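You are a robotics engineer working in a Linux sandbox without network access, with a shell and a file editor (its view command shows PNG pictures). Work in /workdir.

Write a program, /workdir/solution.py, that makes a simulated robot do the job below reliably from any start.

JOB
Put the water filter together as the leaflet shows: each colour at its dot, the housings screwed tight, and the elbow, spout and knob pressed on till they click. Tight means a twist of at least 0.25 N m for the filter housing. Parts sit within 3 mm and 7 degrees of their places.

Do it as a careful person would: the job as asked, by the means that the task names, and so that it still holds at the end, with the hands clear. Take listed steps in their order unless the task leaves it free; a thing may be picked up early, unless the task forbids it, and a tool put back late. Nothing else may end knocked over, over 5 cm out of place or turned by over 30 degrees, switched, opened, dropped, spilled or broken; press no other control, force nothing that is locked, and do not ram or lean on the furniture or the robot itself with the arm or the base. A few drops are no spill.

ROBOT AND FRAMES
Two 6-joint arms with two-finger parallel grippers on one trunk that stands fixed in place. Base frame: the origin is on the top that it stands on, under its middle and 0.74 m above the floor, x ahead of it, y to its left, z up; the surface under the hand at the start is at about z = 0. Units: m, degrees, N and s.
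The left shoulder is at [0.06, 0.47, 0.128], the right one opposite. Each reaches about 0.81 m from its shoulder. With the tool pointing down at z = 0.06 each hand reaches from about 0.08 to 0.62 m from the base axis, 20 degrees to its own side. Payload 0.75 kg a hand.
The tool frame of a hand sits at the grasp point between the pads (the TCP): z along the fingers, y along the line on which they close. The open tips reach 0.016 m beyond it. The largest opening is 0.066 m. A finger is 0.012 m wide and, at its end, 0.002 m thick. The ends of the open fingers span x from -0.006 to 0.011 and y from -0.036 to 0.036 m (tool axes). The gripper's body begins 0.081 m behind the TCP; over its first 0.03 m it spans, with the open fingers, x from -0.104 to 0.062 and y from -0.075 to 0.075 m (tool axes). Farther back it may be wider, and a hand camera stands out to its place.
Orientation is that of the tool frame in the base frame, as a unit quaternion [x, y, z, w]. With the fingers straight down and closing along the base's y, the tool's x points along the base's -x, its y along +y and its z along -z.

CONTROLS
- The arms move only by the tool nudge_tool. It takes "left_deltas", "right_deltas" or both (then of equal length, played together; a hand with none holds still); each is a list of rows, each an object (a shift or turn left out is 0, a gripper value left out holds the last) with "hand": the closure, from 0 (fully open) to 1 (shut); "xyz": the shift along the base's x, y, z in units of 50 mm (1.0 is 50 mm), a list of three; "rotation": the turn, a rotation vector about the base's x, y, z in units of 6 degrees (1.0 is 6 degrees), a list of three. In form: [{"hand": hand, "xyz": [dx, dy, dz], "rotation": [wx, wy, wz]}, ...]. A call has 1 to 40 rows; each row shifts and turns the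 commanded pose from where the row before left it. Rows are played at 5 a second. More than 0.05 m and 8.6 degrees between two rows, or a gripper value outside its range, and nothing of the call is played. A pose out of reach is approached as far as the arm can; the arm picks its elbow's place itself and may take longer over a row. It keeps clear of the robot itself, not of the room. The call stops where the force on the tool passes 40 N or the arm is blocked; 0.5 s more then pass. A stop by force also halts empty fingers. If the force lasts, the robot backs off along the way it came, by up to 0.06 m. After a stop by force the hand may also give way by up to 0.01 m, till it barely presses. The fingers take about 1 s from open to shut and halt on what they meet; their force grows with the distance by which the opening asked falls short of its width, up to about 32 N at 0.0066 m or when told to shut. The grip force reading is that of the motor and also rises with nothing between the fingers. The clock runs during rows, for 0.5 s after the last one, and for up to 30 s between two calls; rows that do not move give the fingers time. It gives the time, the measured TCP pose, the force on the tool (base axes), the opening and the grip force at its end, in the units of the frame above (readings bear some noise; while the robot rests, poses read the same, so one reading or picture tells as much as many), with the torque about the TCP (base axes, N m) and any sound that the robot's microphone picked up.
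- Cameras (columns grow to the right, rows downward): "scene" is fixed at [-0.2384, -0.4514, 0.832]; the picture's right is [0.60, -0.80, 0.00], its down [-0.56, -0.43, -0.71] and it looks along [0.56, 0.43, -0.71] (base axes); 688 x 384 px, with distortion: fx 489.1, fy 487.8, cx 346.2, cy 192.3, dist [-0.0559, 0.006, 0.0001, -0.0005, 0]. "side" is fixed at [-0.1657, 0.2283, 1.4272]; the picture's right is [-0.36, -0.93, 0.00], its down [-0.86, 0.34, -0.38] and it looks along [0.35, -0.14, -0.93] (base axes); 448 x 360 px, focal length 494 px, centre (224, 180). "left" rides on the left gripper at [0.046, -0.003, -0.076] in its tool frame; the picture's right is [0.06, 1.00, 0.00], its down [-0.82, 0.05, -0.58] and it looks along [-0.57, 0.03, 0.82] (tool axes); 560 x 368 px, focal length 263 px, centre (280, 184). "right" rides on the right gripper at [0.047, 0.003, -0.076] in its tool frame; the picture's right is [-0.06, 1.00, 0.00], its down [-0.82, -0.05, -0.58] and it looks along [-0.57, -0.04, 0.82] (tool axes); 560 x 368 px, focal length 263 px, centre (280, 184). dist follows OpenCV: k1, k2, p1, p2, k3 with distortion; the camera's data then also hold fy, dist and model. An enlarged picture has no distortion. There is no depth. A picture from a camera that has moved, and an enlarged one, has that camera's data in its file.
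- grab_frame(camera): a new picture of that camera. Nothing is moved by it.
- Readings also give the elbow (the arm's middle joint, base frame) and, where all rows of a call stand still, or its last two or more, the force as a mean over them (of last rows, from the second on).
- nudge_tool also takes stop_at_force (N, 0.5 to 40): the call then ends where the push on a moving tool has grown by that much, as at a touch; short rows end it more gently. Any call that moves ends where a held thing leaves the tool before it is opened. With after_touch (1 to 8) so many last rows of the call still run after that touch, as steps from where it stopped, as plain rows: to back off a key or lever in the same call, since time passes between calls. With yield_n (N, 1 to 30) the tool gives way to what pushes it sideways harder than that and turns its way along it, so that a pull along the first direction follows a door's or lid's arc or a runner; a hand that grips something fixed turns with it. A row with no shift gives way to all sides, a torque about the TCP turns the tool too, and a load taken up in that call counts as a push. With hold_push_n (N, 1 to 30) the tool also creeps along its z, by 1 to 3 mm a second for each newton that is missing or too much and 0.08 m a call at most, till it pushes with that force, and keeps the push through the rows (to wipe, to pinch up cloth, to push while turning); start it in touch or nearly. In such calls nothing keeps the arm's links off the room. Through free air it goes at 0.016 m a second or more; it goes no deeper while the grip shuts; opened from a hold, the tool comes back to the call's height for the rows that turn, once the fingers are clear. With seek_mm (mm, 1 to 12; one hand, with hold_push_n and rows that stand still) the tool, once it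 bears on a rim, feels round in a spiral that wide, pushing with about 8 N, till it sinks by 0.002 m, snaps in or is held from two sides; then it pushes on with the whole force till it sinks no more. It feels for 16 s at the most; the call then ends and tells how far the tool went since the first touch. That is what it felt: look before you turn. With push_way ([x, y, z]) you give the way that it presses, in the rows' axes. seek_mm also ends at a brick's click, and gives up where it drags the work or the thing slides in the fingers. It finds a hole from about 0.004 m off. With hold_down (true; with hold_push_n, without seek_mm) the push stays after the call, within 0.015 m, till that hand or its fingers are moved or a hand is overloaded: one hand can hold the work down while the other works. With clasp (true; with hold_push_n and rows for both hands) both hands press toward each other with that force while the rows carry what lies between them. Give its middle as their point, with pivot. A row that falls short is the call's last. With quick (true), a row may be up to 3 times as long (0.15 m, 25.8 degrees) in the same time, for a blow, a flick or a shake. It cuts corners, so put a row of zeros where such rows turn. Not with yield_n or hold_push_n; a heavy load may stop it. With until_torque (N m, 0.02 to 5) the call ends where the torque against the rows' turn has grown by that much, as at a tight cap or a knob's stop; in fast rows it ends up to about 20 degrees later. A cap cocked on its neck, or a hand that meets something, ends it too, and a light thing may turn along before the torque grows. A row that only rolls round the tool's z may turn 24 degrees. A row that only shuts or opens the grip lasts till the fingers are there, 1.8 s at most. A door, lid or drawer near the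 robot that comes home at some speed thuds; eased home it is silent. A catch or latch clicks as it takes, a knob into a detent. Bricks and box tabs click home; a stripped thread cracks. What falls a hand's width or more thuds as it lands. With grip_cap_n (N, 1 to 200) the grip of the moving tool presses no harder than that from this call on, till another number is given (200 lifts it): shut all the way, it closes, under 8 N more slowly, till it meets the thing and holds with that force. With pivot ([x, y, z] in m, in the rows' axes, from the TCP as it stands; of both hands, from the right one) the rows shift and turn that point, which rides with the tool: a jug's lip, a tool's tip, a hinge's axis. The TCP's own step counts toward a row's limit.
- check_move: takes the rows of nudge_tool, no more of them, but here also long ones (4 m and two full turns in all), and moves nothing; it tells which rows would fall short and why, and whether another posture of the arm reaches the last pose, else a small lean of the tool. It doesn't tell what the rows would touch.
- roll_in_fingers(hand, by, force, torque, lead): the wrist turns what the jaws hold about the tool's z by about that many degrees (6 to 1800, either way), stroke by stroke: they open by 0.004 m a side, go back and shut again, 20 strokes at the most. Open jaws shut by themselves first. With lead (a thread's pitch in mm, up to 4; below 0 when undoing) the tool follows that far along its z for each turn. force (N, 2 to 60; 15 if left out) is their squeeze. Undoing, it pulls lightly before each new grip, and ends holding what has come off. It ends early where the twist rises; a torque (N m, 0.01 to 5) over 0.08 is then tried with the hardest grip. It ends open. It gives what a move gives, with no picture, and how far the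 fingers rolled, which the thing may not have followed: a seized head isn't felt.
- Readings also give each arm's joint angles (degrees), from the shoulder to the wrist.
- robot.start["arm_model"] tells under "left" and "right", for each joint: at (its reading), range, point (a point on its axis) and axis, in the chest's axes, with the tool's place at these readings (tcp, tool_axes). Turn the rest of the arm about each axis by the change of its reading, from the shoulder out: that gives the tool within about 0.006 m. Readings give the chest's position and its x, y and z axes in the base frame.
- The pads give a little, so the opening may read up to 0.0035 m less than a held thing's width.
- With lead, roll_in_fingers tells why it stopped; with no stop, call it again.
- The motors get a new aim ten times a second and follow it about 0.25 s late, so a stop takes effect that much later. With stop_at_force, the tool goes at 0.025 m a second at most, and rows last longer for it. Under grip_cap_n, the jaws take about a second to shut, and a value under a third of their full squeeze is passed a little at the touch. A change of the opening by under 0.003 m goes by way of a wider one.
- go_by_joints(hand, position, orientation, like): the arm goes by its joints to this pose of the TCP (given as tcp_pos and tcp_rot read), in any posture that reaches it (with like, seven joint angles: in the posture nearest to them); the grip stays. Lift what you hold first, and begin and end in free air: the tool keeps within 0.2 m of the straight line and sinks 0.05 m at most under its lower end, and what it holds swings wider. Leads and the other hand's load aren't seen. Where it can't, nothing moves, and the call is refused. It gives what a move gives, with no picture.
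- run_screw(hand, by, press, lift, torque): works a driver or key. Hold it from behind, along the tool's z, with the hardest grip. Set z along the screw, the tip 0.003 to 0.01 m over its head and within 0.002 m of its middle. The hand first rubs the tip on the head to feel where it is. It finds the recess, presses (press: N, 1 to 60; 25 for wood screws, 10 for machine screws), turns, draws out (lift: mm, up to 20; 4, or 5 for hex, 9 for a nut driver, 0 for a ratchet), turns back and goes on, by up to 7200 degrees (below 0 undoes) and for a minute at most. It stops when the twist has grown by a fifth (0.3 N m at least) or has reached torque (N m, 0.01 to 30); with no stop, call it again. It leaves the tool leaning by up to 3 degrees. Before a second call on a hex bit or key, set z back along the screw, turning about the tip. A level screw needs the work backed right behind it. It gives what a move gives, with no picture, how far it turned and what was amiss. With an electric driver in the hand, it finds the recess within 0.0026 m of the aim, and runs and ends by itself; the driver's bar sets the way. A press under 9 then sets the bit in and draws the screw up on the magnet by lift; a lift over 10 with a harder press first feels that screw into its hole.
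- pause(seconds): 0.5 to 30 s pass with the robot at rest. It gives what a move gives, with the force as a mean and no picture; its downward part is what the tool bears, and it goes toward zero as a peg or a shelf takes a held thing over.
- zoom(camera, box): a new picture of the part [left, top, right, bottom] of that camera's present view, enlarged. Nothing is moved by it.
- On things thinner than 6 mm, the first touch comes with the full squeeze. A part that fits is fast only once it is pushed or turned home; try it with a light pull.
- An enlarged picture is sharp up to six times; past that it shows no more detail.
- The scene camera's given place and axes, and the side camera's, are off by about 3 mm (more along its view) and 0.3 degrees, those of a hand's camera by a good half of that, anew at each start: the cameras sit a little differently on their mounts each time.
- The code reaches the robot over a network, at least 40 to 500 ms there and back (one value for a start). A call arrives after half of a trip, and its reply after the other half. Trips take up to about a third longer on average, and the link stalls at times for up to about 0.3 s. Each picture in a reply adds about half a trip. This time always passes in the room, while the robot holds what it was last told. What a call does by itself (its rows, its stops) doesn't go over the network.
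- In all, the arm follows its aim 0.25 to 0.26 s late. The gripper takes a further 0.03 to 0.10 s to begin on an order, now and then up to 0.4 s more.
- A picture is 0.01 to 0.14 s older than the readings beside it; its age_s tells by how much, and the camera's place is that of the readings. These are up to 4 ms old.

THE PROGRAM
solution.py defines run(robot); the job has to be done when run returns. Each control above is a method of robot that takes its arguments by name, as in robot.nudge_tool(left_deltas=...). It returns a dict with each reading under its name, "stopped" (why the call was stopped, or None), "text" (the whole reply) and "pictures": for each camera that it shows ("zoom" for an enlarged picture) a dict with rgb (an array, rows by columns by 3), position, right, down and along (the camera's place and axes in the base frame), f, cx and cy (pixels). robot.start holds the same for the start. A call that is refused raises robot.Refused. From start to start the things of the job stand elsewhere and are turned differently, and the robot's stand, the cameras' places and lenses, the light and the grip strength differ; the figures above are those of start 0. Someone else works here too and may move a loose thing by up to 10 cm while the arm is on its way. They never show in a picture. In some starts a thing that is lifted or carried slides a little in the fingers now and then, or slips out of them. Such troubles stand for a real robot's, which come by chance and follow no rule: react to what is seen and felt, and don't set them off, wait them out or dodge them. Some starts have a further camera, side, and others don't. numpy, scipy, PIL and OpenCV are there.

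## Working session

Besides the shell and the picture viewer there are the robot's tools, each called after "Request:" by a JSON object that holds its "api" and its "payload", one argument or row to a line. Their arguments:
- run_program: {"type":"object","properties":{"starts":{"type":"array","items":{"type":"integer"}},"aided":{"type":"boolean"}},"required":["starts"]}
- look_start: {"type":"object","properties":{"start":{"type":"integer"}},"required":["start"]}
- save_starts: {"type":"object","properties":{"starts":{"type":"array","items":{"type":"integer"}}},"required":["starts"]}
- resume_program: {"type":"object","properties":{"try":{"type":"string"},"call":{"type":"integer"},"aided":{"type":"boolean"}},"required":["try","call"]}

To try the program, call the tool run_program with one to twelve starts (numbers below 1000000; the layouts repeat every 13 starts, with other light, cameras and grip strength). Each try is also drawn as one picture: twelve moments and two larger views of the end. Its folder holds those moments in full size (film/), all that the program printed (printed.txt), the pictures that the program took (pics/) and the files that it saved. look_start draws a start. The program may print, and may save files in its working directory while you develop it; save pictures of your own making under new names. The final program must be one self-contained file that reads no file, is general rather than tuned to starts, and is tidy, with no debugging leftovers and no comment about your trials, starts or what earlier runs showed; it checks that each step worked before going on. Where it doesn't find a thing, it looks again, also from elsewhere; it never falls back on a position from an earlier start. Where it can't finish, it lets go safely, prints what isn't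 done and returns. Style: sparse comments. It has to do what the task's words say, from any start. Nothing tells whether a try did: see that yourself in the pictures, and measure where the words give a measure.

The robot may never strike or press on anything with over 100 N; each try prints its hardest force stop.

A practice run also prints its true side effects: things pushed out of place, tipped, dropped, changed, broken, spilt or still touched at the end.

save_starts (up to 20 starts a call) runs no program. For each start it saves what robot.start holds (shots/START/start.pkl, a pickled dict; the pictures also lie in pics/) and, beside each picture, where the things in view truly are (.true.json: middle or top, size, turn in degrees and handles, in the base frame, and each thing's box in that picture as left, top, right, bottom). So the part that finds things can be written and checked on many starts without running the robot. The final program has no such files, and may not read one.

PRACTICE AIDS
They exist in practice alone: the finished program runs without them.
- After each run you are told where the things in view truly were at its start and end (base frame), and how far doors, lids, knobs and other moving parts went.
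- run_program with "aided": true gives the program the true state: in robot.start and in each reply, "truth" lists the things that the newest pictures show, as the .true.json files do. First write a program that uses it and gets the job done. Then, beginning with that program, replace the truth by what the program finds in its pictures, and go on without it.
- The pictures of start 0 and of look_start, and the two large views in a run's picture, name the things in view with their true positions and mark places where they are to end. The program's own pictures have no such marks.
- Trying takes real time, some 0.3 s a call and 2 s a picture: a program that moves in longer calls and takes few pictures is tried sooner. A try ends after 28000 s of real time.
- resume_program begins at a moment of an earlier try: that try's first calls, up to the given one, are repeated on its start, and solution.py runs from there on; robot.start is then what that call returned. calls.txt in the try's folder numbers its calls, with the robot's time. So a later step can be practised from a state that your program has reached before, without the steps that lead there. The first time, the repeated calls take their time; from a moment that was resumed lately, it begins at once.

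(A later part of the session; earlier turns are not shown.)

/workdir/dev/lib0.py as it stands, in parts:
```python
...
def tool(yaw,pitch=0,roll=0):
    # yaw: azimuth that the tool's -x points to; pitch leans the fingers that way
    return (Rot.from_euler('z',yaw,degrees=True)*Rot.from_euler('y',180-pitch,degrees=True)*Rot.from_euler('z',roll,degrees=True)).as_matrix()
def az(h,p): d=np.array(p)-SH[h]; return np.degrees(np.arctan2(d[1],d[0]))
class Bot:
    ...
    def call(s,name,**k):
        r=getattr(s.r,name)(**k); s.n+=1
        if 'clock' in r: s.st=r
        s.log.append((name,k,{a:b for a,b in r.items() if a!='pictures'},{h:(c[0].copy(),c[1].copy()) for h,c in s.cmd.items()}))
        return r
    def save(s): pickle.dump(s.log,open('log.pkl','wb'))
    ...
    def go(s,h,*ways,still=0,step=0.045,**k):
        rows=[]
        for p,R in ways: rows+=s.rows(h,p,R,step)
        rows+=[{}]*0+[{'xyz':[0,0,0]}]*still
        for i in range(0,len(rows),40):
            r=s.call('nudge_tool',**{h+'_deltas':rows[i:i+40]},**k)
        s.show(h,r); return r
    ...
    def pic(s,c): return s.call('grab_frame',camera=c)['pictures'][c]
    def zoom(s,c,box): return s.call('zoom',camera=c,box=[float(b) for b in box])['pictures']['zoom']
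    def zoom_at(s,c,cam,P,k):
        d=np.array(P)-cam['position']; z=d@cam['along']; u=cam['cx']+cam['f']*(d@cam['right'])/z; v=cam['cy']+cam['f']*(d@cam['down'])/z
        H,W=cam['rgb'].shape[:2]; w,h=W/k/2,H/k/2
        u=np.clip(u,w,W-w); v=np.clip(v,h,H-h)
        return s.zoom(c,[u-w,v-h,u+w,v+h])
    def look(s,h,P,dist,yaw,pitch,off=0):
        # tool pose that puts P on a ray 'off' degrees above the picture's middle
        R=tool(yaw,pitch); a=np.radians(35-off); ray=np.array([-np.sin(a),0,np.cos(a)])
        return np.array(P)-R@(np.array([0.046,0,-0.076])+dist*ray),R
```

Request:
{"api": "run_program", "payload": {
  "starts": [1,3,8,10],
  "aided": true
}}

```text
start 1: the program ran to its end; ended at 60 s after 58 calls; force stops 0; side effects: none; picture: runs/004_start1/film.png
truly, at the start (base frame, m): filter base middle [0.405, 0.015, 0.043], turned -90.0 degrees; housing seal middle [0.157, 0.114, 0.003], turned 165.0 degrees; cartridge washer middle [0.493, 0.211, 0.015], turned 81.0 degrees; sediment cartridge middle [0.502, 0.307, 0.043], turned -86.0 degrees; cartridge cap middle [0.122, -0.162, 0.006], turned 111.0 degrees; housing seal middle [0.261, 0.208, 0.015], turned -63.0 degrees; cartridge washer middle [0.416, 0.292, 0.015], turned -12.0 degrees; carbon cartridge middle [0.43, 0.396, 0.043], turned -85.0 degrees; cartridge cap middle [0.346, -0.473, 0.006], turned 174.0 degrees; housing seal middle [0.274, 0.11, 0.015], turned -153.0 degrees; cartridge washer middle [0.102, 0.226, 0.003], turned 176.0 degrees; mineral cartridge middle [0.17, 0.209, 0.031], turned -23.0 degrees; cartridge cap middle [0.529, -0.349, 0.013], turned 129.0 degrees; flow limiter middle [0.202, -0.027, 0.009], turned -26.0 degrees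; check valve middle [0.235, -0.239, 0.021], turned -54.0 degrees; filter housing middle [0.45, -0.175, 0.057], turned -90.0 degrees
truly, at the end (base frame, m): filter base middle [0.405, 0.015, 0.043], turned -90.0 degrees; housing seal middle [0.157, 0.114, 0.003], turned 165.0 degrees; cartridge washer middle [0.493, 0.211, 0.015], turned 81.0 degrees; sediment cartridge middle [0.502, 0.307, 0.043], turned -86.0 degrees; cartridge cap middle [0.122, -0.162, 0.006], turned 111.0 degrees; housing seal middle [0.261, 0.208, 0.015], turned -63.0 degrees; cartridge washer middle [0.416, 0.292, 0.015], turned -12.0 degrees; carbon cartridge middle [0.43, 0.396, 0.043], turned -85.0 degrees; cartridge cap middle [0.346, -0.473, 0.006], turned 174.0 degrees; housing seal middle [0.274, 0.11, 0.015], turned -153.0 degrees; cartridge washer middle [0.102, 0.226, 0.003], turned 176.0 degrees; mineral cartridge middle [0.17, 0.209, 0.031], turned -23.0 degrees; cartridge cap middle [0.529, -0.349, 0.013], turned 129.0 degrees; flow limiter middle [0.202, -0.027, 0.009], turned -26.0 degrees; check valve middle [0.235, -0.239, 0.021], turned -54.0 degrees; filter housing middle [0.45, -0.175, 0.057], turned -90.0 degrees
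ne [0.3401 0.1775 0.2587] lag [-0.1  3.9 -5.1] [0.1 0.6 0.7] F [-2.1, 1.8, -2.1] T [0.06, 0.02, 0.03] gap 0.0661 0.1 [42.4, -3.6, 0.0, 90.8, 8.1, 74.2, -22.3] 
33 35.8 left None [0.3565 0.145  0.2444] lag [ 0.9  5.3 -5.5] [0.2 0.7 0.7] F [-2.8, 2.2, -1.8] T [0.03, 0.04, 0.03] gap 0.0661 0.0 [43.2, 2.9, 0.0, 85.9, 10.3, 72.5, -27.8] 
35 37.2 left None [0.4052 0.178  0.2193] lag [-1.3 -0.1 -2. ] [-0.5  0.8 -0.1] F [-1.4, 0.9, -0.7] T [0.04, -0.02, 0.05] gap 0.0661 0.0 [29.0, 7.8, 0.0, 86.9, 27.5, 72.8, -66.8] 
37 39.9 left None [0.3187 0.0552 0.2294] lag [ 1.8  1.9 -5.2] [ 0.9 -0.1  0.1] F [-1.3, 4.4, -2.4] T [-0.04, -0.02, -0.1] gap 0.0661 0.1 [61.9, 19.6, 0.0, 64.0, -9.4, 86.8, 40.9] 
39 42.9 left None [0.4218 0.2355 0.2177] lag [-4.4  1.3 -4.4] [-0.4  1.4 -0.1] F [-3.5, 0.9, -0.1] T [0.03, -0.02, 0.05] gap 0.0661 0.1 [17.7, 7.7, 0.0, 89.3, 35.3, 78.8, -83.8] 
41 44.8 left None [0.3954 0.0535 0.1874] lag [-1.4  1.5 -5.6] [ 0.1  1.  -0.3] F [-4.6, 4.8, -2.1] T [0.0, 0.0, -0.06] gap 0.0661 0.0 [48.9, 32.0, 0.0, 51.7, 6.1, 88.6, -32.8] 
43 47.0 left None [0.3311 0.059  0.2215] lag [  4.1  -1.3 -10.8] [ 0.8 -0.1 -0.3] F [2.1, -4.7, 1.2] T [-0.04, 0.02, -0.08] gap 0.0661 0.1 [59.4, 20.0, 0.0, 64.9, -6.9, 85.2, 31.1] 
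45 49.6 left None [0.3963 0.1203 0.2023] lag [-1.8  0.6 -4.7] [-0.   0.8  0. ] F [-3.3, 2.8, -2.1] T [0.02, -0.01, 0.03] gap 0.0661 0.1 [42.6, 19.4, 0.0, 69.4, 8.6, 83.0, -42.1] 
47 51.9 left None [0.3042 0.1293 0.166 ] lag [ 2.1  0.9 -5. ] [ 0.6 -0.1 -0.1] F [1.1, -1.9, -0.2] T [0.04, 0.04, 0.0] gap 0.0661 0.0 [60.1, -5.3, 0.0, 114.8, -19.0, 40.3, 32.5] 
49 53.2 left None [0.2627 0.0968 0.2195] lag [ 2.2  4.  -5.3] [ 0.6 -0.5 -0.2] F [-0.5, 2.5, -1.0] T [-0.02, 0.01, -0.06] gap 0.0661 0.2 [69.2, -4.4, 0.0, 102.4, -19.9, 56.5, 38.9] 
51 54.9 left None [0.3481 0.1346 0.2192] lag [-2.4  3.1 -4.4] [0.1 0.7 0.2] F [-1.9, 2.5, -1.6] T [0.0, -0.04, 0.04] gap 0.0661 0.0 [45.0, 1.1, 0.0, 94.0, 10.8, 62.4, -25.2] 
53 56.4 left None [0.3671 0.1081 0.2262] lag [ 0.3  2.3 -4.7] [0.1 0.3 0.1] F [-3.6, 4.0, -2.4] T [0.0, -0.02, -0.06] gap 0.0661 0.0 [49.3, 18.5, 0.0, 65.6, 0.9, 88.9, -5.8] 
55 57.7 left None [0.3595 0.0257 0.1976] lag [-2.8  2.8 -7.1] [ 0.5  0.1 -0.4] F [-3.3, 5.7, -1.7] T [-0.02, 0.02, -0.06] gap 0.0661 0.0 [56.6, 31.3, 0.0, 50.9, -1.6, 88.7, 9.0] 
57 60.2 left None [0.4178 0.0889 0.1865] lag [-2.1  0.8 -5. ] [-0.1  1.5  0.3] F [-4.6, 3.7, -2.2] T [-0.04, 0.0, 0.02] gap 0.0661 0.0 [43.6, 33.4, 0.0, 49.2, 8.5, 94.5, -62.3] 
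t1 1797967791.402636

start 3: the program ran to its end; ended at 61 s after 58 calls; force stops 0; side effects: none; picture: runs/004_start3/film.png
truly, at the start (base frame, m): filter base middle [0.405, 0.015, 0.043], turned -90.0 degrees; housing seal middle [0.249, 0.204, 0.015], turned 147.0 degrees; cartridge washer middle [0.335, 0.492, 0.003], turned 30.0 degrees; sediment cartridge middle [0.249, 0.299, 0.043], turned -38.0 degrees; cartridge cap middle [0.23, -0.167, 0.018], turned -179.0 degrees; housing seal middle [0.2, 0.11, 0.01], turned -152.0 degrees; cartridge washer middle [0.339, 0.271, 0.015], turned -102.0 degrees; carbon cartridge middle [0.495, 0.473, 0.018], turned -180.0 degrees; cartridge cap middle [0.562, -0.43, 0.006], turned -150.0 degrees; housing seal middle [0.194, 0.379, 0.009], turned 49.0 degrees; cartridge washer middle [0.571, 0.282, 0.003], turned -88.0 degrees; mineral cartridge middle [0.541, 0.366, 0.031], turned -170.0 degrees; cartridge cap middle [0.275, -0.383, 0.018], turned 150.0 degrees; flow limiter middle [0.499, 0.232, 0.021], turned -5.0 degrees; check valve middle [0.231, -0.289, 0.021], turned 53.0 degrees; filter housing middle [0.45, -0.175, 0.057], turned -90.0 degrees
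truly, at the end (base frame, m): filter base middle [0.405, 0.015, 0.043], turned -90.0 degrees; housing seal middle [0.249, 0.204, 0.015], turned 147.0 degrees; cartridge washer middle [0.335, 0.492, 0.003], turned 30.0 degrees; sediment cartridge middle [0.249, 0.299, 0.043], turned -38.0 degrees; cartridge cap middle [0.23, -0.167, 0.018], turned -179.0 degrees; housing seal middle [0.2, 0.11, 0.01], turned -152.0 degrees; cartridge washer middle [0.339, 0.271, 0.015], turned -102.0 degrees; carbon cartridge middle [0.495, 0.473, 0.018], turned -180.0 degrees; cartridge cap middle [0.562, -0.43, 0.006], turned -150.0 degrees; housing seal middle [0.194, 0.379, 0.009], turned 49.0 degrees; cartridge washer middle [0.571, 0.282, 0.003], turned -88.0 degrees; mineral cartridge middle [0.541, 0.366, 0.031], turned -170.0 degrees; cartridge cap middle [0.275, -0.383, 0.018], turned 150.0 degrees; flow limiter middle [0.499, 0.232, 0.021], turned -5.0 degrees; check valve middle [0.231, -0.289, 0.021], turned 53.0 degrees; filter housing middle [0.45, -0.175, 0.057], turned -90.0 degrees
 left None [0.3414 0.1763 0.2631] lag [ 1.2  2.7 -0.7] [0.2 0.7 0.4] F [-1.9, 2.1, -1.7] T [0.06, 0.03, 0.03] gap 0.066 0.0 [42.4, -3.1, 0.0, 89.4, 8.1, 75.3, -22.5] 
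33 36.0 left None [0.3574 0.1435 0.2481] lag [ 1.8  3.8 -1.8] [0.2 0.6 0.5] F [-2.5, 1.8, -1.7] T [0.05, 0.01, 0.03] gap 0.066 0.1 [43.2, 3.2, 0.0, 85.0, 10.3, 73.1, -27.8] 
35 37.6 left None [0.4061 0.1779 0.2227] lag [-0.4 -0.2  1.4] [-0.4  0.8  0.2] F [-0.8, -0.3, 0.1] T [0.06, 0.05, 0.01] gap 0.066 0.0 [29.0, 7.9, 0.0, 86.0, 27.2, 73.5, -66.1] 
37 40.3 left None [0.3159 0.0555 0.2307] lag [-1.   2.2 -3.9] [ 0.7 -0.4 -0.1] F [-1.5, 4.7, -1.7] T [-0.03, 0.01, -0.02] gap 0.066 0.1 [62.2, 19.1, 0.0, 64.7, -9.6, 86.5, 41.0] 
39 43.3 left None [0.4234 0.2324 0.22  ] lag [-2.8 -1.8 -2.1] [-0.4  1.6 -0.1] F [-3.7, 1.0, -1.6] T [0.03, -0.01, 0.04] gap 0.066 0.0 [18.0, 8.2, 0.0, 88.1, 35.3, 79.3, -83.2] 
41 45.2 left None [0.393  0.0537 0.1874] lag [-3.8  1.7 -5.6] [-0.3  0.9 -0.2] F [-4.7, 5.2, -2.6] T [-0.04, 0.01, -0.04] gap 0.066 0.1 [49.0, 31.3, 0.0, 52.8, 6.2, 87.9, -32.6] 
43 47.5 left None [0.3291 0.0598 0.2212] lag [  2.1  -0.5 -11.1] [ 1.1  0.5 -0.3] F [2.3, -3.4, 0.5] T [-0.07, 0.0, -0.06] gap 0.066 0.0 [59.5, 19.9, 0.0, 65.0, -6.7, 85.6, 31.0] 
45 50.1 left None [0.3956 0.1201 0.2023] lag [-2.5  0.4 -4.7] [-0.3  0.8  0.2] F [-3.4, 1.6, -0.6] T [0.02, 0.01, 0.07] gap 0.066 0.1 [42.7, 19.1, 0.0, 69.8, 8.6, 82.6, -41.9] 
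47 52.4 left None [0.3047 0.13   0.1661] lag [ 2.6  1.6 -4.9] [0.6 0.  0.1] F [1.8, -2.9, 0.5] T [0.08, 0.02, -0.02] gap 0.066 0.0 [60.0, -5.3, 0.0, 114.8, -18.8, 40.4, 32.4] 
49 53.7 left None [0.2623 0.0983 0.2193] lag [ 1.8  5.5 -5.5] [ 0.5 -0.3 -0.3] F [-0.1, 3.1, -1.0] T [-0.04, 0.03, -0.04] gap 0.066 0.1 [69.0, -4.7, 0.0, 102.7, -19.7, 56.4, 38.6] 
51 55.5 left None [0.3491 0.1318 0.2195] lag [-1.4  0.3 -4.1] [0.1 0.7 0.2] F [-2.2, 1.9, -1.9] T [-0.01, -0.01, 0.06] gap 0.066 0.1 [45.3, 1.6, 0.0, 93.3, 10.7, 62.5, -24.9] 
53 57.0 left None [0.3663 0.1068 0.2265] lag [-0.5  1.  -4.4] [-0.   0.4 -0.3] F [-3.2, 4.5, -2.4] T [-0.05, 0.0, -0.08] gap 0.066 0.0 [49.4, 18.5, 0.0, 65.6, 1.0, 88.7, -6.0] 
55 58.3 left None [0.3619 0.0237 0.1994] lag [-0.4  0.8 -5.3] [ 0.2  0.2 -0.2] F [-2.7, 5.1, -1.5] T [-0.08, 0.01, -0.03] gap 0.066 0.1 [56.5, 31.9, 0.0, 49.4, -1.5, 89.2, 9.1] 
57 60.8 left None [0.4184 0.09   0.1866] lag [-1.5  1.9 -4.9] [-0.1  1.2  0.3] F [-3.5, 3.9, -1.2] T [-0.01, -0.04, 0.05] gap 0.066 0.0 [43.5, 33.1, 0.0, 49.8, 8.4, 94.1, -62.3] 
t1 1797967794.4451191

start 8: the program ran to its end; ended at 74 s after 58 calls; force stops 0; side effects: none; picture: runs/004_start8/film.png
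truly, at the start (base frame, m): filter base middle [0.405, 0.015, 0.043], turned -90.0 degrees; housing seal middle [0.451, 0.354, 0.015], turned 16.0 degrees; cartridge washer middle [0.508, 0.42, 0.012], turned -165.0 degrees; sediment cartridge middle [0.378, 0.221, 0.043], turned 37.0 degrees; cartridge cap middle [0.241, -0.341, 0.018], turned -149.0 degrees; housing seal middle [0.252, 0.138, 0.015], turned 162.0 degrees; cartridge washer middle [0.149, 0.279, 0.003], turned -12.0 degrees; carbon cartridge middle [0.509, 0.283, 0.043], turned 150.0 degrees; cartridge cap middle [0.377, -0.303, 0.018], turned 123.0 degrees; housing seal middle [0.305, 0.383, 0.015], turned 70.0 degrees; cartridge washer middle [0.341, 0.48, 0.003], turned -92.0 degrees; mineral cartridge middle [0.357, 0.296, 0.043], turned 71.0 degrees; cartridge cap middle [0.521, -0.343, 0.015], turned -32.0 degrees; flow limiter middle [0.266, 0.228, 0.021], turned -75.0 degrees; check valve middle [0.242, -0.059, 0.021], turned -65.0 degrees; filter housing middle [0.45, -0.175, 0.057], turned -90.0 degrees
truly, at the end (base frame, m): filter base middle [0.405, 0.015, 0.043], turned -90.0 degrees; housing seal middle [0.451, 0.354, 0.015], turned 16.0 degrees; cartridge washer middle [0.508, 0.42, 0.012], turned -165.0 degrees; sediment cartridge middle [0.378, 0.221, 0.043], turned 37.0 degrees; cartridge cap middle [0.241, -0.341, 0.018], turned -149.0 degrees; housing seal middle [0.252, 0.138, 0.015], turned 162.0 degrees; cartridge washer middle [0.149, 0.279, 0.003], turned -12.0 degrees; carbon cartridge middle [0.509, 0.283, 0.043], turned 150.0 degrees; cartridge cap middle [0.377, -0.303, 0.018], turned 123.0 degrees; housing seal middle [0.305, 0.383, 0.015], turned 70.0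 degrees; cartridge washer middle [0.341, 0.48, 0.003], turned -92.0 degrees; mineral cartridge middle [0.357, 0.296, 0.043], turned 71.0 degrees; cartridge cap middle [0.521, -0.343, 0.015], turned -32.0 degrees; flow limiter middle [0.266, 0.228, 0.021], turned -75.0 degrees; check valve middle [0.242, -0.059, 0.021], turned -65.0 degrees; filter housing middle [0.45, -0.175, 0.057], turned -90.0 degrees
16 0.1788 0.2592] lag [ 1.4  5.2 -4.6] [0.1 0.9 0.6] F [-1.3, 2.5, -2.0] T [0.03, 0.04, 0.03] gap 0.0662 0.1 [42.0, -3.4, 0.0, 90.4, 8.2, 74.6, -22.6] 
33 43.1 left None [0.3539 0.1462 0.2443] lag [-1.7  6.5 -5.6] [0.4 0.6 0.5] F [-1.5, 2.5, -1.1] T [0.05, 0.06, 0.02] gap 0.0662 0.1 [43.4, 2.4, 0.0, 86.6, 10.1, 72.3, -27.8] 
35 45.0 left None [0.4041 0.1793 0.2185] lag [-2.4  1.2 -2.8] [-0.2  1.4  0.3] F [-3.4, 2.4, -1.9] T [0.03, -0.01, 0.05] gap 0.0662 0.1 [28.9, 7.7, 0.0, 87.0, 27.4, 73.2, -66.2] 
37 48.1 left None [0.315  0.0549 0.2318] lag [-1.9  1.6 -2.8] [ 0.9 -0.2 -0.4] F [-2.1, 5.3, -2.7] T [-0.04, 0.01, -0.01] gap 0.0662 0.1 [62.3, 19.3, 0.0, 64.1, -9.5, 87.0, 40.8] 
39 51.6 left None [0.4242 0.2358 0.2159] lag [-2.   1.6 -6.2] [-0.5  1.7  0.1] F [-3.4, 0.2, -1.4] T [0.02, 0.03, 0.0] gap 0.0662 0.1 [17.5, 8.2, 0.0, 89.0, 35.4, 78.8, -83.8] 
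41 53.9 left None [0.3971 0.0532 0.184 ] lag [ 0.3  1.2 -9. ] [-0.   0.9 -0.2] F [-4.0, 4.5, -2.0] T [-0.05, 0.01, -0.06] gap 0.0662 0.1 [48.8, 32.1, 0.0, 52.0, 6.1, 88.1, -32.8] 
43 56.7 left None [0.3317 0.0579 0.2227] lag [ 4.7 -2.4 -9.6] [ 0.8  0.1 -0.2] F [2.9, -4.4, 1.6] T [-0.01, -0.03, -0.05] gap 0.0662 0.1 [59.4, 20.4, 0.0, 64.0, -6.8, 85.7, 31.0] 
45 59.9 left None [0.3926 0.1187 0.2029] lag [-5.5 -1.  -4.1] [-0.   1.  -0.1] F [-0.9, 0.2, -0.4] T [0.02, 0.02, 0.04] gap 0.0662 0.1 [43.0, 19.0, 0.0, 69.8, 8.6, 82.9, -41.8] 
47 62.6 left None [0.3046 0.1298 0.1667] lag [ 2.5  1.4 -4.3] [0.6 0.1 0.3] F [3.2, -2.5, 0.6] T [0.08, 0.06, -0.04] gap 0.0662 0.0 [60.0, -5.3, 0.0, 114.7, -18.9, 40.6, 32.6] 
49 64.4 left None [0.2586 0.0981 0.2203] lag [-1.9  5.3 -4.5] [ 0.4 -0.4 -0.2] F [-0.5, 3.6, -1.1] T [-0.02, -0.02, -0.02] gap 0.0662 0.1 [69.7, -5.0, 0.0, 102.9, -20.2, 56.6, 39.5] 
51 66.5 left None [0.3472 0.1337 0.2196] lag [-3.3  2.2 -4. ] [-0.   0.6  0.1] F [-3.0, 3.1, -1.3] T [-0.02, -0.03, 0.03] gap 0.0662 0.0 [45.1, 1.0, 0.0, 94.0, 11.0, 62.3, -25.3] 
53 68.6 left None [0.3666 0.1092 0.2258] lag [-0.2  3.4 -5.1] [ 0.1  0.2 -0.1] F [-3.0, 3.7, -2.3] T [-0.07, 0.0, -0.02] gap 0.0662 0.0 [49.3, 18.1, 0.0, 66.4, 0.8, 88.4, -6.0] 
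55 70.3 left None [0.3607 0.028  0.1985] lag [-1.6  5.1 -6.2] [ 0.3  0.4 -0.5] F [-3.7, 4.3, -2.1] T [-0.05, -0.02, -0.06] gap 0.0662 0.0 [56.3, 30.8, 0.0, 51.5, -1.3, 88.4, 8.7] 
57 73.3 left None [0.4189 0.0896 0.1865] lag [-1.   1.5 -5. ] [-0.   1.4  0.1] F [-5.3, 3.5, -0.9] T [0.01, -0.02, 0.04] gap 0.0662 0.1 [43.4, 33.4, 0.0, 49.3, 8.6, 94.4, -62.5] 
t1 1797967803.5810618

start 10: the program ran to its end; ended at 64 s after 58 calls; force stops 0; side effects: none; picture: runs/004_start10/film.png
truly, at the start (base frame, m): filter base middle [0.405, 0.015, 0.043], turned -90.0 degrees; housing seal middle [0.197, 0.149, 0.01], turned 0.0 degrees; cartridge washer middle [0.392, 0.322, 0.015], turned 77.0 degrees; sediment cartridge middle [0.428, 0.457, 0.031], turned 28.0 degrees; cartridge cap middle [0.23, 0.018, 0.018], turned -17.0 degrees; housing seal middle [0.308, 0.32, 0.015], turned -133.0 degrees; cartridge washer middle [0.627, 0.306, 0.003], turned -153.0 degrees; carbon cartridge middle [0.313, 0.451, 0.031], turned 142.0 degrees; cartridge cap middle [0.379, -0.466, 0.006], turned -80.0 degrees; housing seal middle [0.215, 0.404, 0.011], turned -147.0 degrees; cartridge washer middle [0.487, 0.3, 0.015], turned 149.0 degrees; mineral cartridge middle [0.495, 0.221, 0.043], turned 0.0 degrees; cartridge cap middle [0.334, -0.355, 0.018], turned -180.0 degrees; flow limiter middle [0.426, 0.186, 0.021], turned 87.0 degrees; check valve middle [0.349, -0.149, 0.021], turned -119.0 degrees; filter housing middle [0.45, -0.175, 0.057], turned -90.0 degrees
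truly, at the end (base frame, m): filter base middle [0.405, 0.015, 0.043], turned -90.0 degrees; housing seal middle [0.197, 0.149, 0.01], turned 0.0 degrees; cartridge washer middle [0.392, 0.322, 0.015], turned 77.0 degrees; sediment cartridge middle [0.428, 0.457, 0.031], turned 28.0 degrees; cartridge cap middle [0.23, 0.018, 0.018], turned -17.0 degrees; housing seal middle [0.308, 0.32, 0.015], turned -133.0 degrees; cartridge washer middle [0.627, 0.306, 0.003], turned -153.0 degrees; carbon cartridge middle [0.313, 0.451, 0.031], turned 142.0 degrees; cartridge cap middle [0.379, -0.466, 0.006], turned -80.0 degrees; housing seal middle [0.215, 0.404, 0.011], turned -147.0 degrees; cartridge washer middle [0.487, 0.3, 0.015], turned 149.0 degrees; mineral cartridge middle [0.495, 0.221, 0.043], turned 0.0 degrees; cartridge cap middle [0.334, -0.355, 0.018], turned -180.0 degrees; flow limiter middle [0.426, 0.186, 0.021], turned 87.0 degrees; check valve middle [0.349, -0.149, 0.021], turned -119.0 degrees; filter housing middle [0.45, -0.175, 0.057], turned -90.0 degrees
[0.339  0.1778 0.2588] lag [-1.2  4.2 -5. ] [0.1 0.4 0.5] F [-1.4, 2.6, -1.8] T [0.03, 0.03, -0.01] gap 0.0661 0.1 [42.5, -3.7, 0.0, 90.9, 7.9, 74.2, -22.4] 
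33 37.8 left None [0.3552 0.1445 0.2443] lag [-0.4  4.8 -5.6] [-0.1  0.7  0.6] F [-2.5, 2.1, -1.7] T [0.02, 0.03, 0.04] gap 0.0661 0.0 [43.3, 2.6, 0.0, 86.4, 10.4, 72.1, -27.8] 
35 39.5 left None [0.4066 0.1801 0.2206] lag [ 0.1  2.  -0.7] [-0.6  0.6  0.3] F [-1.1, 0.2, 0.5] T [0.03, -0.05, 0.06] gap 0.0661 0.1 [28.7, 7.5, 0.0, 87.0, 27.5, 72.7, -66.8] 
37 42.4 left None [0.3156 0.0558 0.2317] lag [-1.3  2.5 -2.9] [ 0.7 -0.4 -0.1] F [-1.8, 4.3, -3.0] T [-0.05, -0.02, -0.03] gap 0.0661 0.1 [62.3, 18.9, 0.0, 64.8, -9.7, 86.5, 41.1] 
39 45.4 left None [0.4218 0.2339 0.2195] lag [-4.4 -0.3 -2.6] [-0.5  1.5 -0.2] F [-3.1, 0.1, -0.9] T [0.06, -0.04, 0.01] gap 0.0661 0.1 [18.0, 7.7, 0.0, 88.9, 35.3, 79.0, -83.4] 
41 47.5 left None [0.3935 0.0544 0.1877] lag [-3.3  2.4 -5.3] [ 0.1  1.  -0.3] F [-3.6, 4.5, -2.4] T [-0.02, 0.01, 0.0] gap 0.0661 0.0 [49.0, 31.5, 0.0, 52.4, 6.1, 88.4, -32.7] 
43 49.9 left None [0.3273 0.0592 0.2216] lag [  0.3  -1.1 -10.7] [ 1.  -0.2 -0.2] F [2.9, -5.0, 1.4] T [0.01, 0.0, -0.05] gap 0.0661 0.1 [59.9, 19.5, 0.0, 65.5, -7.2, 85.1, 31.7] 
45 52.6 left None [0.3944 0.1208 0.2012] lag [-3.7  1.1 -5.8] [-0.1  1.1 -0.1] F [-3.2, 1.4, -0.6] T [0.03, 0.0, 0.04] gap 0.0661 0.0 [42.7, 19.0, 0.0, 70.2, 8.7, 82.7, -42.1] 
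47 55.0 left None [0.3037 0.1298 0.1665] lag [ 1.6  1.4 -4.5] [0.4 0.  0.1] F [2.3, -2.6, 0.2] T [0.03, 0.04, 0.0] gap 0.0661 0.0 [60.1, -5.5, 0.0, 115.1, -18.8, 40.1, 32.6] 
49 56.5 left None [0.2594 0.0971 0.223 ] lag [-1.1  4.3 -1.8] [ 0.5 -0.3 -0.2] F [-1.2, 2.9, -2.2] T [-0.03, -0.01, -0.06] gap 0.0661 0.1 [69.6, -4.7, 0.0, 102.2, -19.9, 57.1, 39.1] 
51 58.3 left None [0.3474 0.1335 0.219 ] lag [-3.1  2.  -4.6] [-0.2  0.4 -0.1] F [-2.4, 2.3, -2.3] T [0.01, -0.07, 0.03] gap 0.0661 0.1 [45.2, 1.0, 0.0, 94.1, 10.9, 62.0, -25.3] 
53 59.9 left None [0.3656 0.1086 0.2269] lag [-1.2  2.8 -4. ] [0.1 0.4 0.1] F [-3.0, 4.0, -1.9] T [-0.01, -0.02, -0.04] gap 0.0661 0.1 [49.3, 18.2, 0.0, 65.9, 1.0, 88.8, -5.8] 
55 61.4 left None [0.3598 0.0254 0.1996] lag [-2.5  2.5 -5.1] [ 0.3  0.3 -0.2] F [-3.7, 6.3, -2.2] T [-0.02, 0.0, -0.07] gap 0.0661 0.1 [56.6, 31.4, 0.0, 50.3, -1.5, 89.0, 9.2] 
57 64.0 left None [0.416  0.089  0.1866] lag [-3.9  0.9 -4.9] [0.1 1.5 0.3] F [-4.9, 4.1, -2.1] T [-0.01, -0.05, 0.04] gap 0.0661 0.0 [43.7, 33.0, 0.0, 49.9, 8.5, 94.3, -62.0] 
t1 1797967796.3514261
```

```bash
cd /workdir; grep -H '^t[01]' runs/*/printed.txt; head -40 /tmp/top.txt; ls runs
```

```text
runs/004_start1/printed.txt:t0 1797967699.5772002
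runs/004_start1/printed.txt:t1 1797967791.402636
runs/004_start10/printed.txt:t0 1797967700.400908
runs/004_start10/printed.txt:t1 1797967796.3514261
runs/004_start3/printed.txt:t0 1797967699.8853488
runs/004_start3/printed.txt:t1 1797967794.4451191
runs/004_start8/printed.txt:t0 1797967700.0256116
runs/004_start8/printed.txt:t1 1797967803.5810618
  PID USER      PR  NI    VIRT    RES    SHR S  %CPU  %MEM     TIME+ COMMAND
    1 root      10 -10   64988  12876  10204 S   0.0   0.3   0:03.02 process_a+
    2 root      20   0       0      0      0 S   0.0   0.0   0:00.00 kthreadd
    3 root      20   0       0      0      0 S   0.0   0.0   0:00.00 pool_work+
    4 root       0 -20       0      0      0 I   0.0   0.0   0:00.00 kworker/R+
    5 root       0 -20       0      0      0 I   0.0   0.0   0:00.00 kworker/R+
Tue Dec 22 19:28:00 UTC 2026
  PID USER      PR  NI    VIRT    RES    SHR S  %CPU  %MEM     TIME+ COMMAND
    1 root      10 -10   64988  12876  10204 S   0.0   0.3   0:03.03 process_a+
    2 root      20   0       0      0      0 S   0.0   0.0   0:00.00 kthreadd
    3 root      20   0       0      0      0 S   0.0   0.0   0:00.00 pool_work+
    4 root       0 -20       0      0      0 I   0.0   0.0   0:00.00 kworker/R+
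    5 root       0 -20       0      0      0 I   0.0   0.0   0:00.00 kworker/R+
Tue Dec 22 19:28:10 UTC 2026
  PID USER      PR  NI    VIRT    RES    SHR S  %CPU  %MEM     TIME+ COMMAND
   12 root      20   0       0      0      0 I   4.9   0.0   0:00.03 kworker/u+
    1 root      10 -10   70292  16708  10204 S   0.0   0.4   0:03.14 process_a+
    2 root      20   0       0      0      0 S   0.0   0.0   0:00.00 kthreadd
    3 root      20   0       0      0      0 S   0.0   0.0   0:00.00 pool_work+
    4 root       0 -20       0      0      0 I   0.0   0.0   0:00.00 kworker/R+
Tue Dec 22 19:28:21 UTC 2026
  PID USER      PR  NI    VIRT    RES    SHR S  %CPU  %MEM     TIME+ COMMAND
    1 root      10 -10   70348  16616  10204 S   4.9   0.4   0:03.20 process_a+
 1071 agent     20   0  401800  88460  45568 S   4.9   2.2   0:00.43 python3.13
    2 root      20   0       0      0      0 S   0.0   0.0   0:00.00 kthreadd
    3 root      20   0       0      0      0 S   0.0   0.0   0:00.00 pool_work+
    4 root       0 -20       0      0      0 I   0.0   0.0   0:00.00 kworker/R+
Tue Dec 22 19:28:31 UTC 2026
  PID USER      PR  NI    VIRT    RES    SHR S  %CPU  %MEM     TIME+ COMMAND
    1 root      10 -10   70532  16820  10204 S   0.0   0.4   0:03.26 process_a+
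    2 root      20   0       0      0      0 S   0.0   0.0   0:00.00 kthreadd
    3 root      20   0       0      0      0 S   0.0   0.0   0:00.00 pool_work+
    4 root       0 -20       0      0      0 I   0.0   0.0   0:00.00 kworker/R+
    5 root       0 -20       0      0      0 I   0.0   0.0   0:00.00 kworker/R+
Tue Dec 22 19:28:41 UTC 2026
  PID USER      PR  NI    VIRT    RES    SHR S  %CPU  %MEM     TIME+ COMMAND
    1 root      10 -10   70548  16848  10204 S   0.0   0.4   0:03.32 process_a+
    2 root      20   0       0      0      0 S   0.0   0.0   0:00.00 kthreadd
    3 root      20   0       0      0      0 S   0.0   0.0   0:00.00 pool_work+
    4 root       0 -20       0      0      0 I   0.0   0.0   0:00.00 kworker/R+
002_start1
003_start1
004_start1
004_start10
004_start3
004_start8
```

```bash
cd /workdir; cat > dev/mont.py <<'E'
import sys,cv2,numpy as np,os
def mont(files,cols=3,w=None,out='/workdir/pics/t.png',labels=None):
    ims=[cv2.imread(f) if isinstance(f,str) else f for f in files]
    w=w or ims[0].shape[1]; h=int(ims[0].shape[0]*w/ims[0].shape[1]); o=[]
    for k,(f,i) in enumerate(zip(files,ims)):
        s=min(w/i.shape[1],h/i.shape[0]); i=cv2.resize(i,None,fx=s,fy=s,interpolation=cv2.INTER_AREA if s<1 else cv2.INTER_CUBIC)[:h,:w]
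        c=np.zeros((h,w,3),np.uint8); c[:i.shape[0],:i.shape[1]]=i
        t=labels[k] if labels else (os.path.basename(f)[:-4] if isinstance(f,str) else '')
        cv2.putText(c,t,(3,13),0,0.45,(0,0,0),3); cv2.putText(c,t,(3,13),0,0.45,(0,255,255),1); o.append(c)
    while len(o)%cols: o.append(o[0]*0)
    cv2.imwrite(out,np.vstack([np.hstack(o[i:i+cols]) for i in range(0,len(o),cols)]))
if __name__=='__main__': mont(sys.argv[3:],int(sys.argv[1]),int(sys.argv[2]))
E
cd runs/004_start1/pics; python3 /workdir/dev/mont.py 3 500 $(ls *_right.png | sed -n 2,7p) $(ls *_left.png | sed -n 2,7p)
```

```text
(no output)
```

View /workdir/pics/t.png

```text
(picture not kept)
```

```bash
cd /workdir; cat > solution.py <<'E'
import sys,io,contextlib; sys.path.insert(0,'/workdir/dev')
from lib0 import *
import json
def run(robot):
    with open('out.txt','w') as f, contextlib.redirect_stdout(f): main(robot)
def main(robot):
    b=Bot(robot); n=int(os.getcwd().split('start')[-1])
    b.go('left',([0.2,0.55,0.35],tool(0))); b.go('right',([0.25,-0.55,0.35],tool(0)))
    side=b.pic('side'); sc=b.pic('scene'); T={}
    for x in (0.17,0.38,0.55):
        for y in (-0.4,-0.13,0.13,0.4):
            r=b.call('zoom',camera='side',box=[0,0,1,1]) if 0 else None
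            b.zoom_at('side',side,[x,y,0.02],4.5)
            for t in b.log[-1][2]['truth']: T[(t['name'],tuple(t['centre']))]=t
    for t in T.values(): print(t)
    json.dump(list(T.values()),open('truth.json','w'))
    done=set()
    for t in T.values():
        key=(t['name'],t['tilt']>60)
        if key in done: continue
        done.add(key); P=np.array(t['centre'])
        if n!=1 and t['tilt']<60: continue
        h='left' if P[1]>0 else 'right'
        for pitch in (0,45):
            p,R=b.look(h,P,0.24,az(h,P),pitch,off=14)
            if p[2]<0.12: p[2]=0.12
            b.go(h,(p,R),still=1); c=b.pic(h)
            b.zoom_at(h,c,P,3 if max(t['size'])<0.1 else 1.5); print('ZOOM',b.n,t['name'])
        b.go(h,([0.3,0.45*np.sign(P[1]),0.3],tool(0)))
    if n==1:
        for y in (0.1,0.0):
            p,R=b.look('left',[0.58,y,0.12],0.32,-15,25,off=0); b.go('left',(p,R),still=1)
            for bx in ([140,0,420,184],[140,90,420,274],[140,184,420,368]): b.zoom('left',bx); print('LEAF',b.n)
    b.save()
E
```

```text
(no output)
```

Request:
{"api": "run_program", "payload": {
  "starts": [1,5,4],
  "aided": true
}}

```text
start 1: the program ran to its end; ended at 79 s after 94 calls; force stops 3, the hardest at 59 N; side effects: none; picture: runs/005_start1/film.png
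truly, at the start (base frame, m): filter base middle [0.405, 0.015, 0.043], turned -90.0 degrees; housing seal middle [0.157, 0.114, 0.003], turned 165.0 degrees; cartridge washer middle [0.493, 0.211, 0.015], turned 81.0 degrees; sediment cartridge middle [0.502, 0.307, 0.043], turned -86.0 degrees; cartridge cap middle [0.122, -0.162, 0.006], turned 111.0 degrees; housing seal middle [0.261, 0.208, 0.015], turned -63.0 degrees; cartridge washer middle [0.416, 0.292, 0.015], turned -12.0 degrees; carbon cartridge middle [0.43, 0.396, 0.043], turned -85.0 degrees; cartridge cap middle [0.346, -0.473, 0.006], turned 174.0 degrees; housing seal middle [0.274, 0.11, 0.015], turned -153.0 degrees; cartridge washer middle [0.102, 0.226, 0.003], turned 176.0 degrees; mineral cartridge middle [0.17, 0.209, 0.031], turned -23.0 degrees; cartridge cap middle [0.529, -0.349, 0.013], turned 129.0 degrees; flow limiter middle [0.202, -0.027, 0.009], turned -26.0 degrees; check valve middle [0.235, -0.239, 0.021], turned -54.0 degrees; filter housing middle [0.45, -0.175, 0.057], turned -90.0 degrees
truly, at the end (base frame, m): filter base middle [0.405, 0.015, 0.043], turned -90.0 degrees; housing seal middle [0.154, 0.115, 0.003], turned 165.0 degrees; cartridge washer middle [0.493, 0.211, 0.015], turned 81.0 degrees; sediment cartridge middle [0.502, 0.307, 0.043], turned -86.0 degrees; cartridge cap middle [0.122, -0.162, 0.006], turned 111.0 degrees; housing seal middle [0.261, 0.208, 0.015], turned -63.0 degrees; cartridge washer middle [0.416, 0.292, 0.015], turned -12.0 degrees; carbon cartridge middle [0.43, 0.396, 0.043], turned -85.0 degrees; cartridge cap middle [0.346, -0.473, 0.006], turned 174.0 degrees; housing seal middle [0.274, 0.11, 0.015], turned -153.0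 degrees; cartridge washer middle [0.102, 0.227, 0.003], turned 174.0 degrees; mineral cartridge middle [0.081, 0.272, 0.018], turned -177.0 degrees; cartridge cap middle [0.529, -0.349, 0.013], turned 129.0 degrees; flow limiter middle [0.202, -0.027, 0.009], turned -26.0 degrees; check valve middle [0.235, -0.239, 0.021], turned -54.0 degrees; filter housing middle [0.45, -0.175, 0.057], turned -90.0 degrees

start 5: the program ran to its end; ended at 17 s after 23 calls; force stops 0; side effects: none; picture: runs/005_start5/film.png
truly, at the start (base frame, m): filter base middle [0.405, 0.015, 0.043], turned -90.0 degrees; housing seal middle [0.421, 0.411, 0.015], turned -74.0 degrees; cartridge washer middle [0.27, 0.14, 0.015], turned -25.0 degrees; sediment cartridge middle [0.46, 0.32, 0.043], turned -90.0 degrees; cartridge cap middle [0.17, -0.09, 0.006], turned -130.0 degrees; housing seal middle [0.194, 0.37, 0.009], turned -3.0 degrees; cartridge washer middle [0.263, 0.225, 0.015], turned -105.0 degrees; carbon cartridge middle [0.437, 0.22, 0.043], turned -116.0 degrees; cartridge cap middle [0.21, -0.197, 0.016], turned -42.0 degrees; housing seal middle [0.286, 0.466, 0.003], turned 117.0 degrees; cartridge washer middle [0.51, 0.285, 0.015], turned -70.0 degrees; mineral cartridge middle [0.532, 0.424, 0.031], turned -26.0 degrees; cartridge cap middle [0.389, -0.471, 0.006], turned 51.0 degrees; flow limiter middle [0.197, 0.232, 0.007], turned 90.0 degrees; check valve middle [0.197, 0.186, 0.009], turned 81.0 degrees; filter housing middle [0.437, -0.178, 0.057], turned 5.0 degrees
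truly, at the end (base frame, m): filter base middle [0.405, 0.015, 0.043], turned -90.0 degrees; housing seal middle [0.421, 0.411, 0.015], turned -74.0 degrees; cartridge washer middle [0.27, 0.14, 0.015], turned -25.0 degrees; sediment cartridge middle [0.46, 0.32, 0.043], turned -90.0 degrees; cartridge cap middle [0.17, -0.09, 0.006], turned -130.0 degrees; housing seal middle [0.194, 0.37, 0.009], turned -3.0 degrees; cartridge washer middle [0.263, 0.225, 0.015], turned -105.0 degrees; carbon cartridge middle [0.437, 0.22, 0.043], turned -116.0 degrees; cartridge cap middle [0.21, -0.197, 0.016], turned -42.0 degrees; housing seal middle [0.286, 0.466, 0.003], turned 117.0 degrees; cartridge washer middle [0.51, 0.285, 0.015], turned -70.0 degrees; mineral cartridge middle [0.532, 0.424, 0.031], turned -26.0 degrees; cartridge cap middle [0.389, -0.471, 0.006], turned 51.0 degrees; flow limiter middle [0.197, 0.232, 0.007], turned 90.0 degrees; check valve middle [0.197, 0.186, 0.009], turned 81.0 degrees; filter housing middle [0.437, -0.178, 0.057], turned 5.0 degrees

start 4: the program ran to its end; ended at 19 s after 30 calls; force stops 0; side effects: none; picture: runs/005_start4/film.png
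truly, at the start (base frame, m): filter base middle [0.355, 0.015, 0.043], turned -90.0 degrees; housing seal middle [0.157, 0.081, 0.012], turned -7.0 degrees; cartridge washer middle [0.39, 0.285, 0.015], turned 82.0 degrees; sediment cartridge middle [0.338, 0.348, 0.043], turned 134.0 degrees; cartridge cap middle [0.151, -0.345, 0.013], turned 169.0 degrees; housing seal middle [0.156, 0.297, 0.011], turned 43.0 degrees; cartridge washer middle [0.544, 0.262, 0.003], turned -139.0 degrees; carbon cartridge middle [0.109, 0.16, 0.018], turned -89.0 degrees; cartridge cap middle [0.159, -0.084, 0.015], turned 177.0 degrees; housing seal middle [0.251, 0.434, 0.01], turned 3.0 degrees; cartridge washer middle [0.316, 0.425, 0.01], turned 147.0 degrees; mineral cartridge middle [0.476, 0.468, 0.018], turned -12.0 degrees; cartridge cap middle [0.576, -0.27, 0.006], turned -87.0 degrees; flow limiter middle [0.243, -0.014, 0.021], turned -16.0 degrees; check valve middle [0.289, 0.22, 0.021], turned -49.0 degrees; filter housing middle [0.4, -0.175, 0.057], turned -90.0 degrees
truly, at the end (base frame, m): filter base middle [0.355, 0.015, 0.043], turned -90.0 degrees; housing seal middle [0.157, 0.081, 0.012], turned -7.0 degrees; cartridge washer middle [0.39, 0.285, 0.015], turned 82.0 degrees; sediment cartridge middle [0.338, 0.348, 0.043], turned 134.0 degrees; cartridge cap middle [0.151, -0.345, 0.013], turned 169.0 degrees; housing seal middle [0.156, 0.297, 0.011], turned 43.0 degrees; cartridge washer middle [0.544, 0.262, 0.003], turned -139.0 degrees; carbon cartridge middle [0.109, 0.16, 0.018], turned -89.0 degrees; cartridge cap middle [0.159, -0.084, 0.015], turned 177.0 degrees; housing seal middle [0.251, 0.434, 0.01], turned 3.0 degrees; cartridge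 washer middle [0.316, 0.425, 0.01], turned 147.0 degrees; mineral cartridge middle [0.476, 0.468, 0.018], turned -12.0 degrees; cartridge cap middle [0.576, -0.27, 0.006], turned -87.0 degrees; flow limiter middle [0.243, -0.014, 0.021], turned -16.0 degrees; check valve middle [0.289, 0.22, 0.021], turned -49.0 degrees; filter housing middle [0.4, -0.175, 0.057], turned -90.0 degrees
```

```bash
cd /workdir; for s in 1 4 5; do grep -E "^(ZOOM|LEAF)" runs/005_start$s/out.txt | tr '\n' ';'; echo; grep -E "^\{" runs/005_start$s/out.txt | grep -vE "washer|seal|cartridge"; done
```

```text
ZOOM 19 filter base;ZOOM 22 filter base;ZOOM 26 housing seal;ZOOM 29 housing seal;ZOOM 33 cartridge washer;ZOOM 36 cartridge washer;ZOOM 40 sediment cartridge;ZOOM 43 sediment cartridge;ZOOM 47 cartridge cap;ZOOM 50 cartridge cap;ZOOM 54 carbon cartridge;ZOOM 57 carbon cartridge;ZOOM 61 mineral cartridge;ZOOM 64 mineral cartridge;ZOOM 68 flow limiter;ZOOM 71 flow limiter;ZOOM 75 check valve;ZOOM 78 check valve;ZOOM 82 filter housing;ZOOM 85 filter housing;LEAF 88;LEAF 89;LEAF 90;LEAF 92;LEAF 93;LEAF 94;
{'name': 'filter base', 'centre': [0.405, 0.015, 0.043], 'size': [0.27, 0.14, 0.062], 'yaw': -90.0, 'tilt': 0, 'foot_top_z': [0.012, 0.074]}
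{'name': 'flow limiter', 'centre': [0.202, -0.027, 0.009], 'size': [0.014, 0.014, 0.018], 'yaw': -26.0, 'tilt': 0, 'foot_top_z': [0.0, 0.018]}
{'name': 'check valve', 'centre': [0.235, -0.239, 0.021], 'size': [0.014, 0.014, 0.018], 'yaw': -54.0, 'tilt': 0, 'foot_top_z': [0.012, 0.03]}
{'name': 'filter housing', 'centre': [0.45, -0.175, 0.057], 'size': [0.054, 0.054, 0.089], 'yaw': -90.0, 'tilt': 0, 'foot_top_z': [0.012, 0.101]}
ZOOM 19 carbon cartridge;ZOOM 22 carbon cartridge;ZOOM 26 mineral cartridge;ZOOM 29 mineral cartridge;
{'name': 'filter base', 'centre': [0.355, 0.015, 0.043], 'size': [0.27, 0.14, 0.062], 'yaw': -90.0, 'tilt': 0, 'foot_top_z': [0.012, 0.074]}
{'name': 'flow limiter', 'centre': [0.243, -0.014, 0.021], 'size': [0.014, 0.014, 0.018], 'yaw': -16.0, 'tilt': 0, 'foot_top_z': [0.012, 0.03]}
{'name': 'check valve', 'centre': [0.289, 0.22, 0.021], 'size': [0.014, 0.014, 0.018], 'yaw': -49.0, 'tilt': 0, 'foot_top_z': [0.012, 0.03]}
{'name': 'filter housing', 'centre': [0.4, -0.175, 0.057], 'size': [0.054, 0.054, 0.089], 'yaw': -90.0, 'tilt': 0, 'foot_top_z': [0.012, 0.101]}
ZOOM 19 flow limiter;ZOOM 22 flow limiter;
{'name': 'filter base', 'centre': [0.405, 0.015, 0.043], 'size': [0.27, 0.14, 0.062], 'yaw': -90.0, 'tilt': 0, 'foot_top_z': [0.012, 0.074]}
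{'name': 'flow limiter', 'centre': [0.197, 0.232, 0.007], 'size': [0.014, 0.014, 0.018], 'yaw': 90.0, 'tilt': 90, 'foot_top_z': [-0.003, 0.017]}
{'name': 'check valve', 'centre': [0.197, 0.186, 0.009], 'size': [0.014, 0.014, 0.018], 'yaw': 81.0, 'tilt': 0, 'foot_top_z': [0.0, 0.018]}
{'name': 'filter housing', 'centre': [0.437, -0.178, 0.057], 'size': [0.054, 0.054, 0.089], 'yaw': 5.0, 'tilt': 0, 'foot_top_z': [0.012, 0.101]}
```

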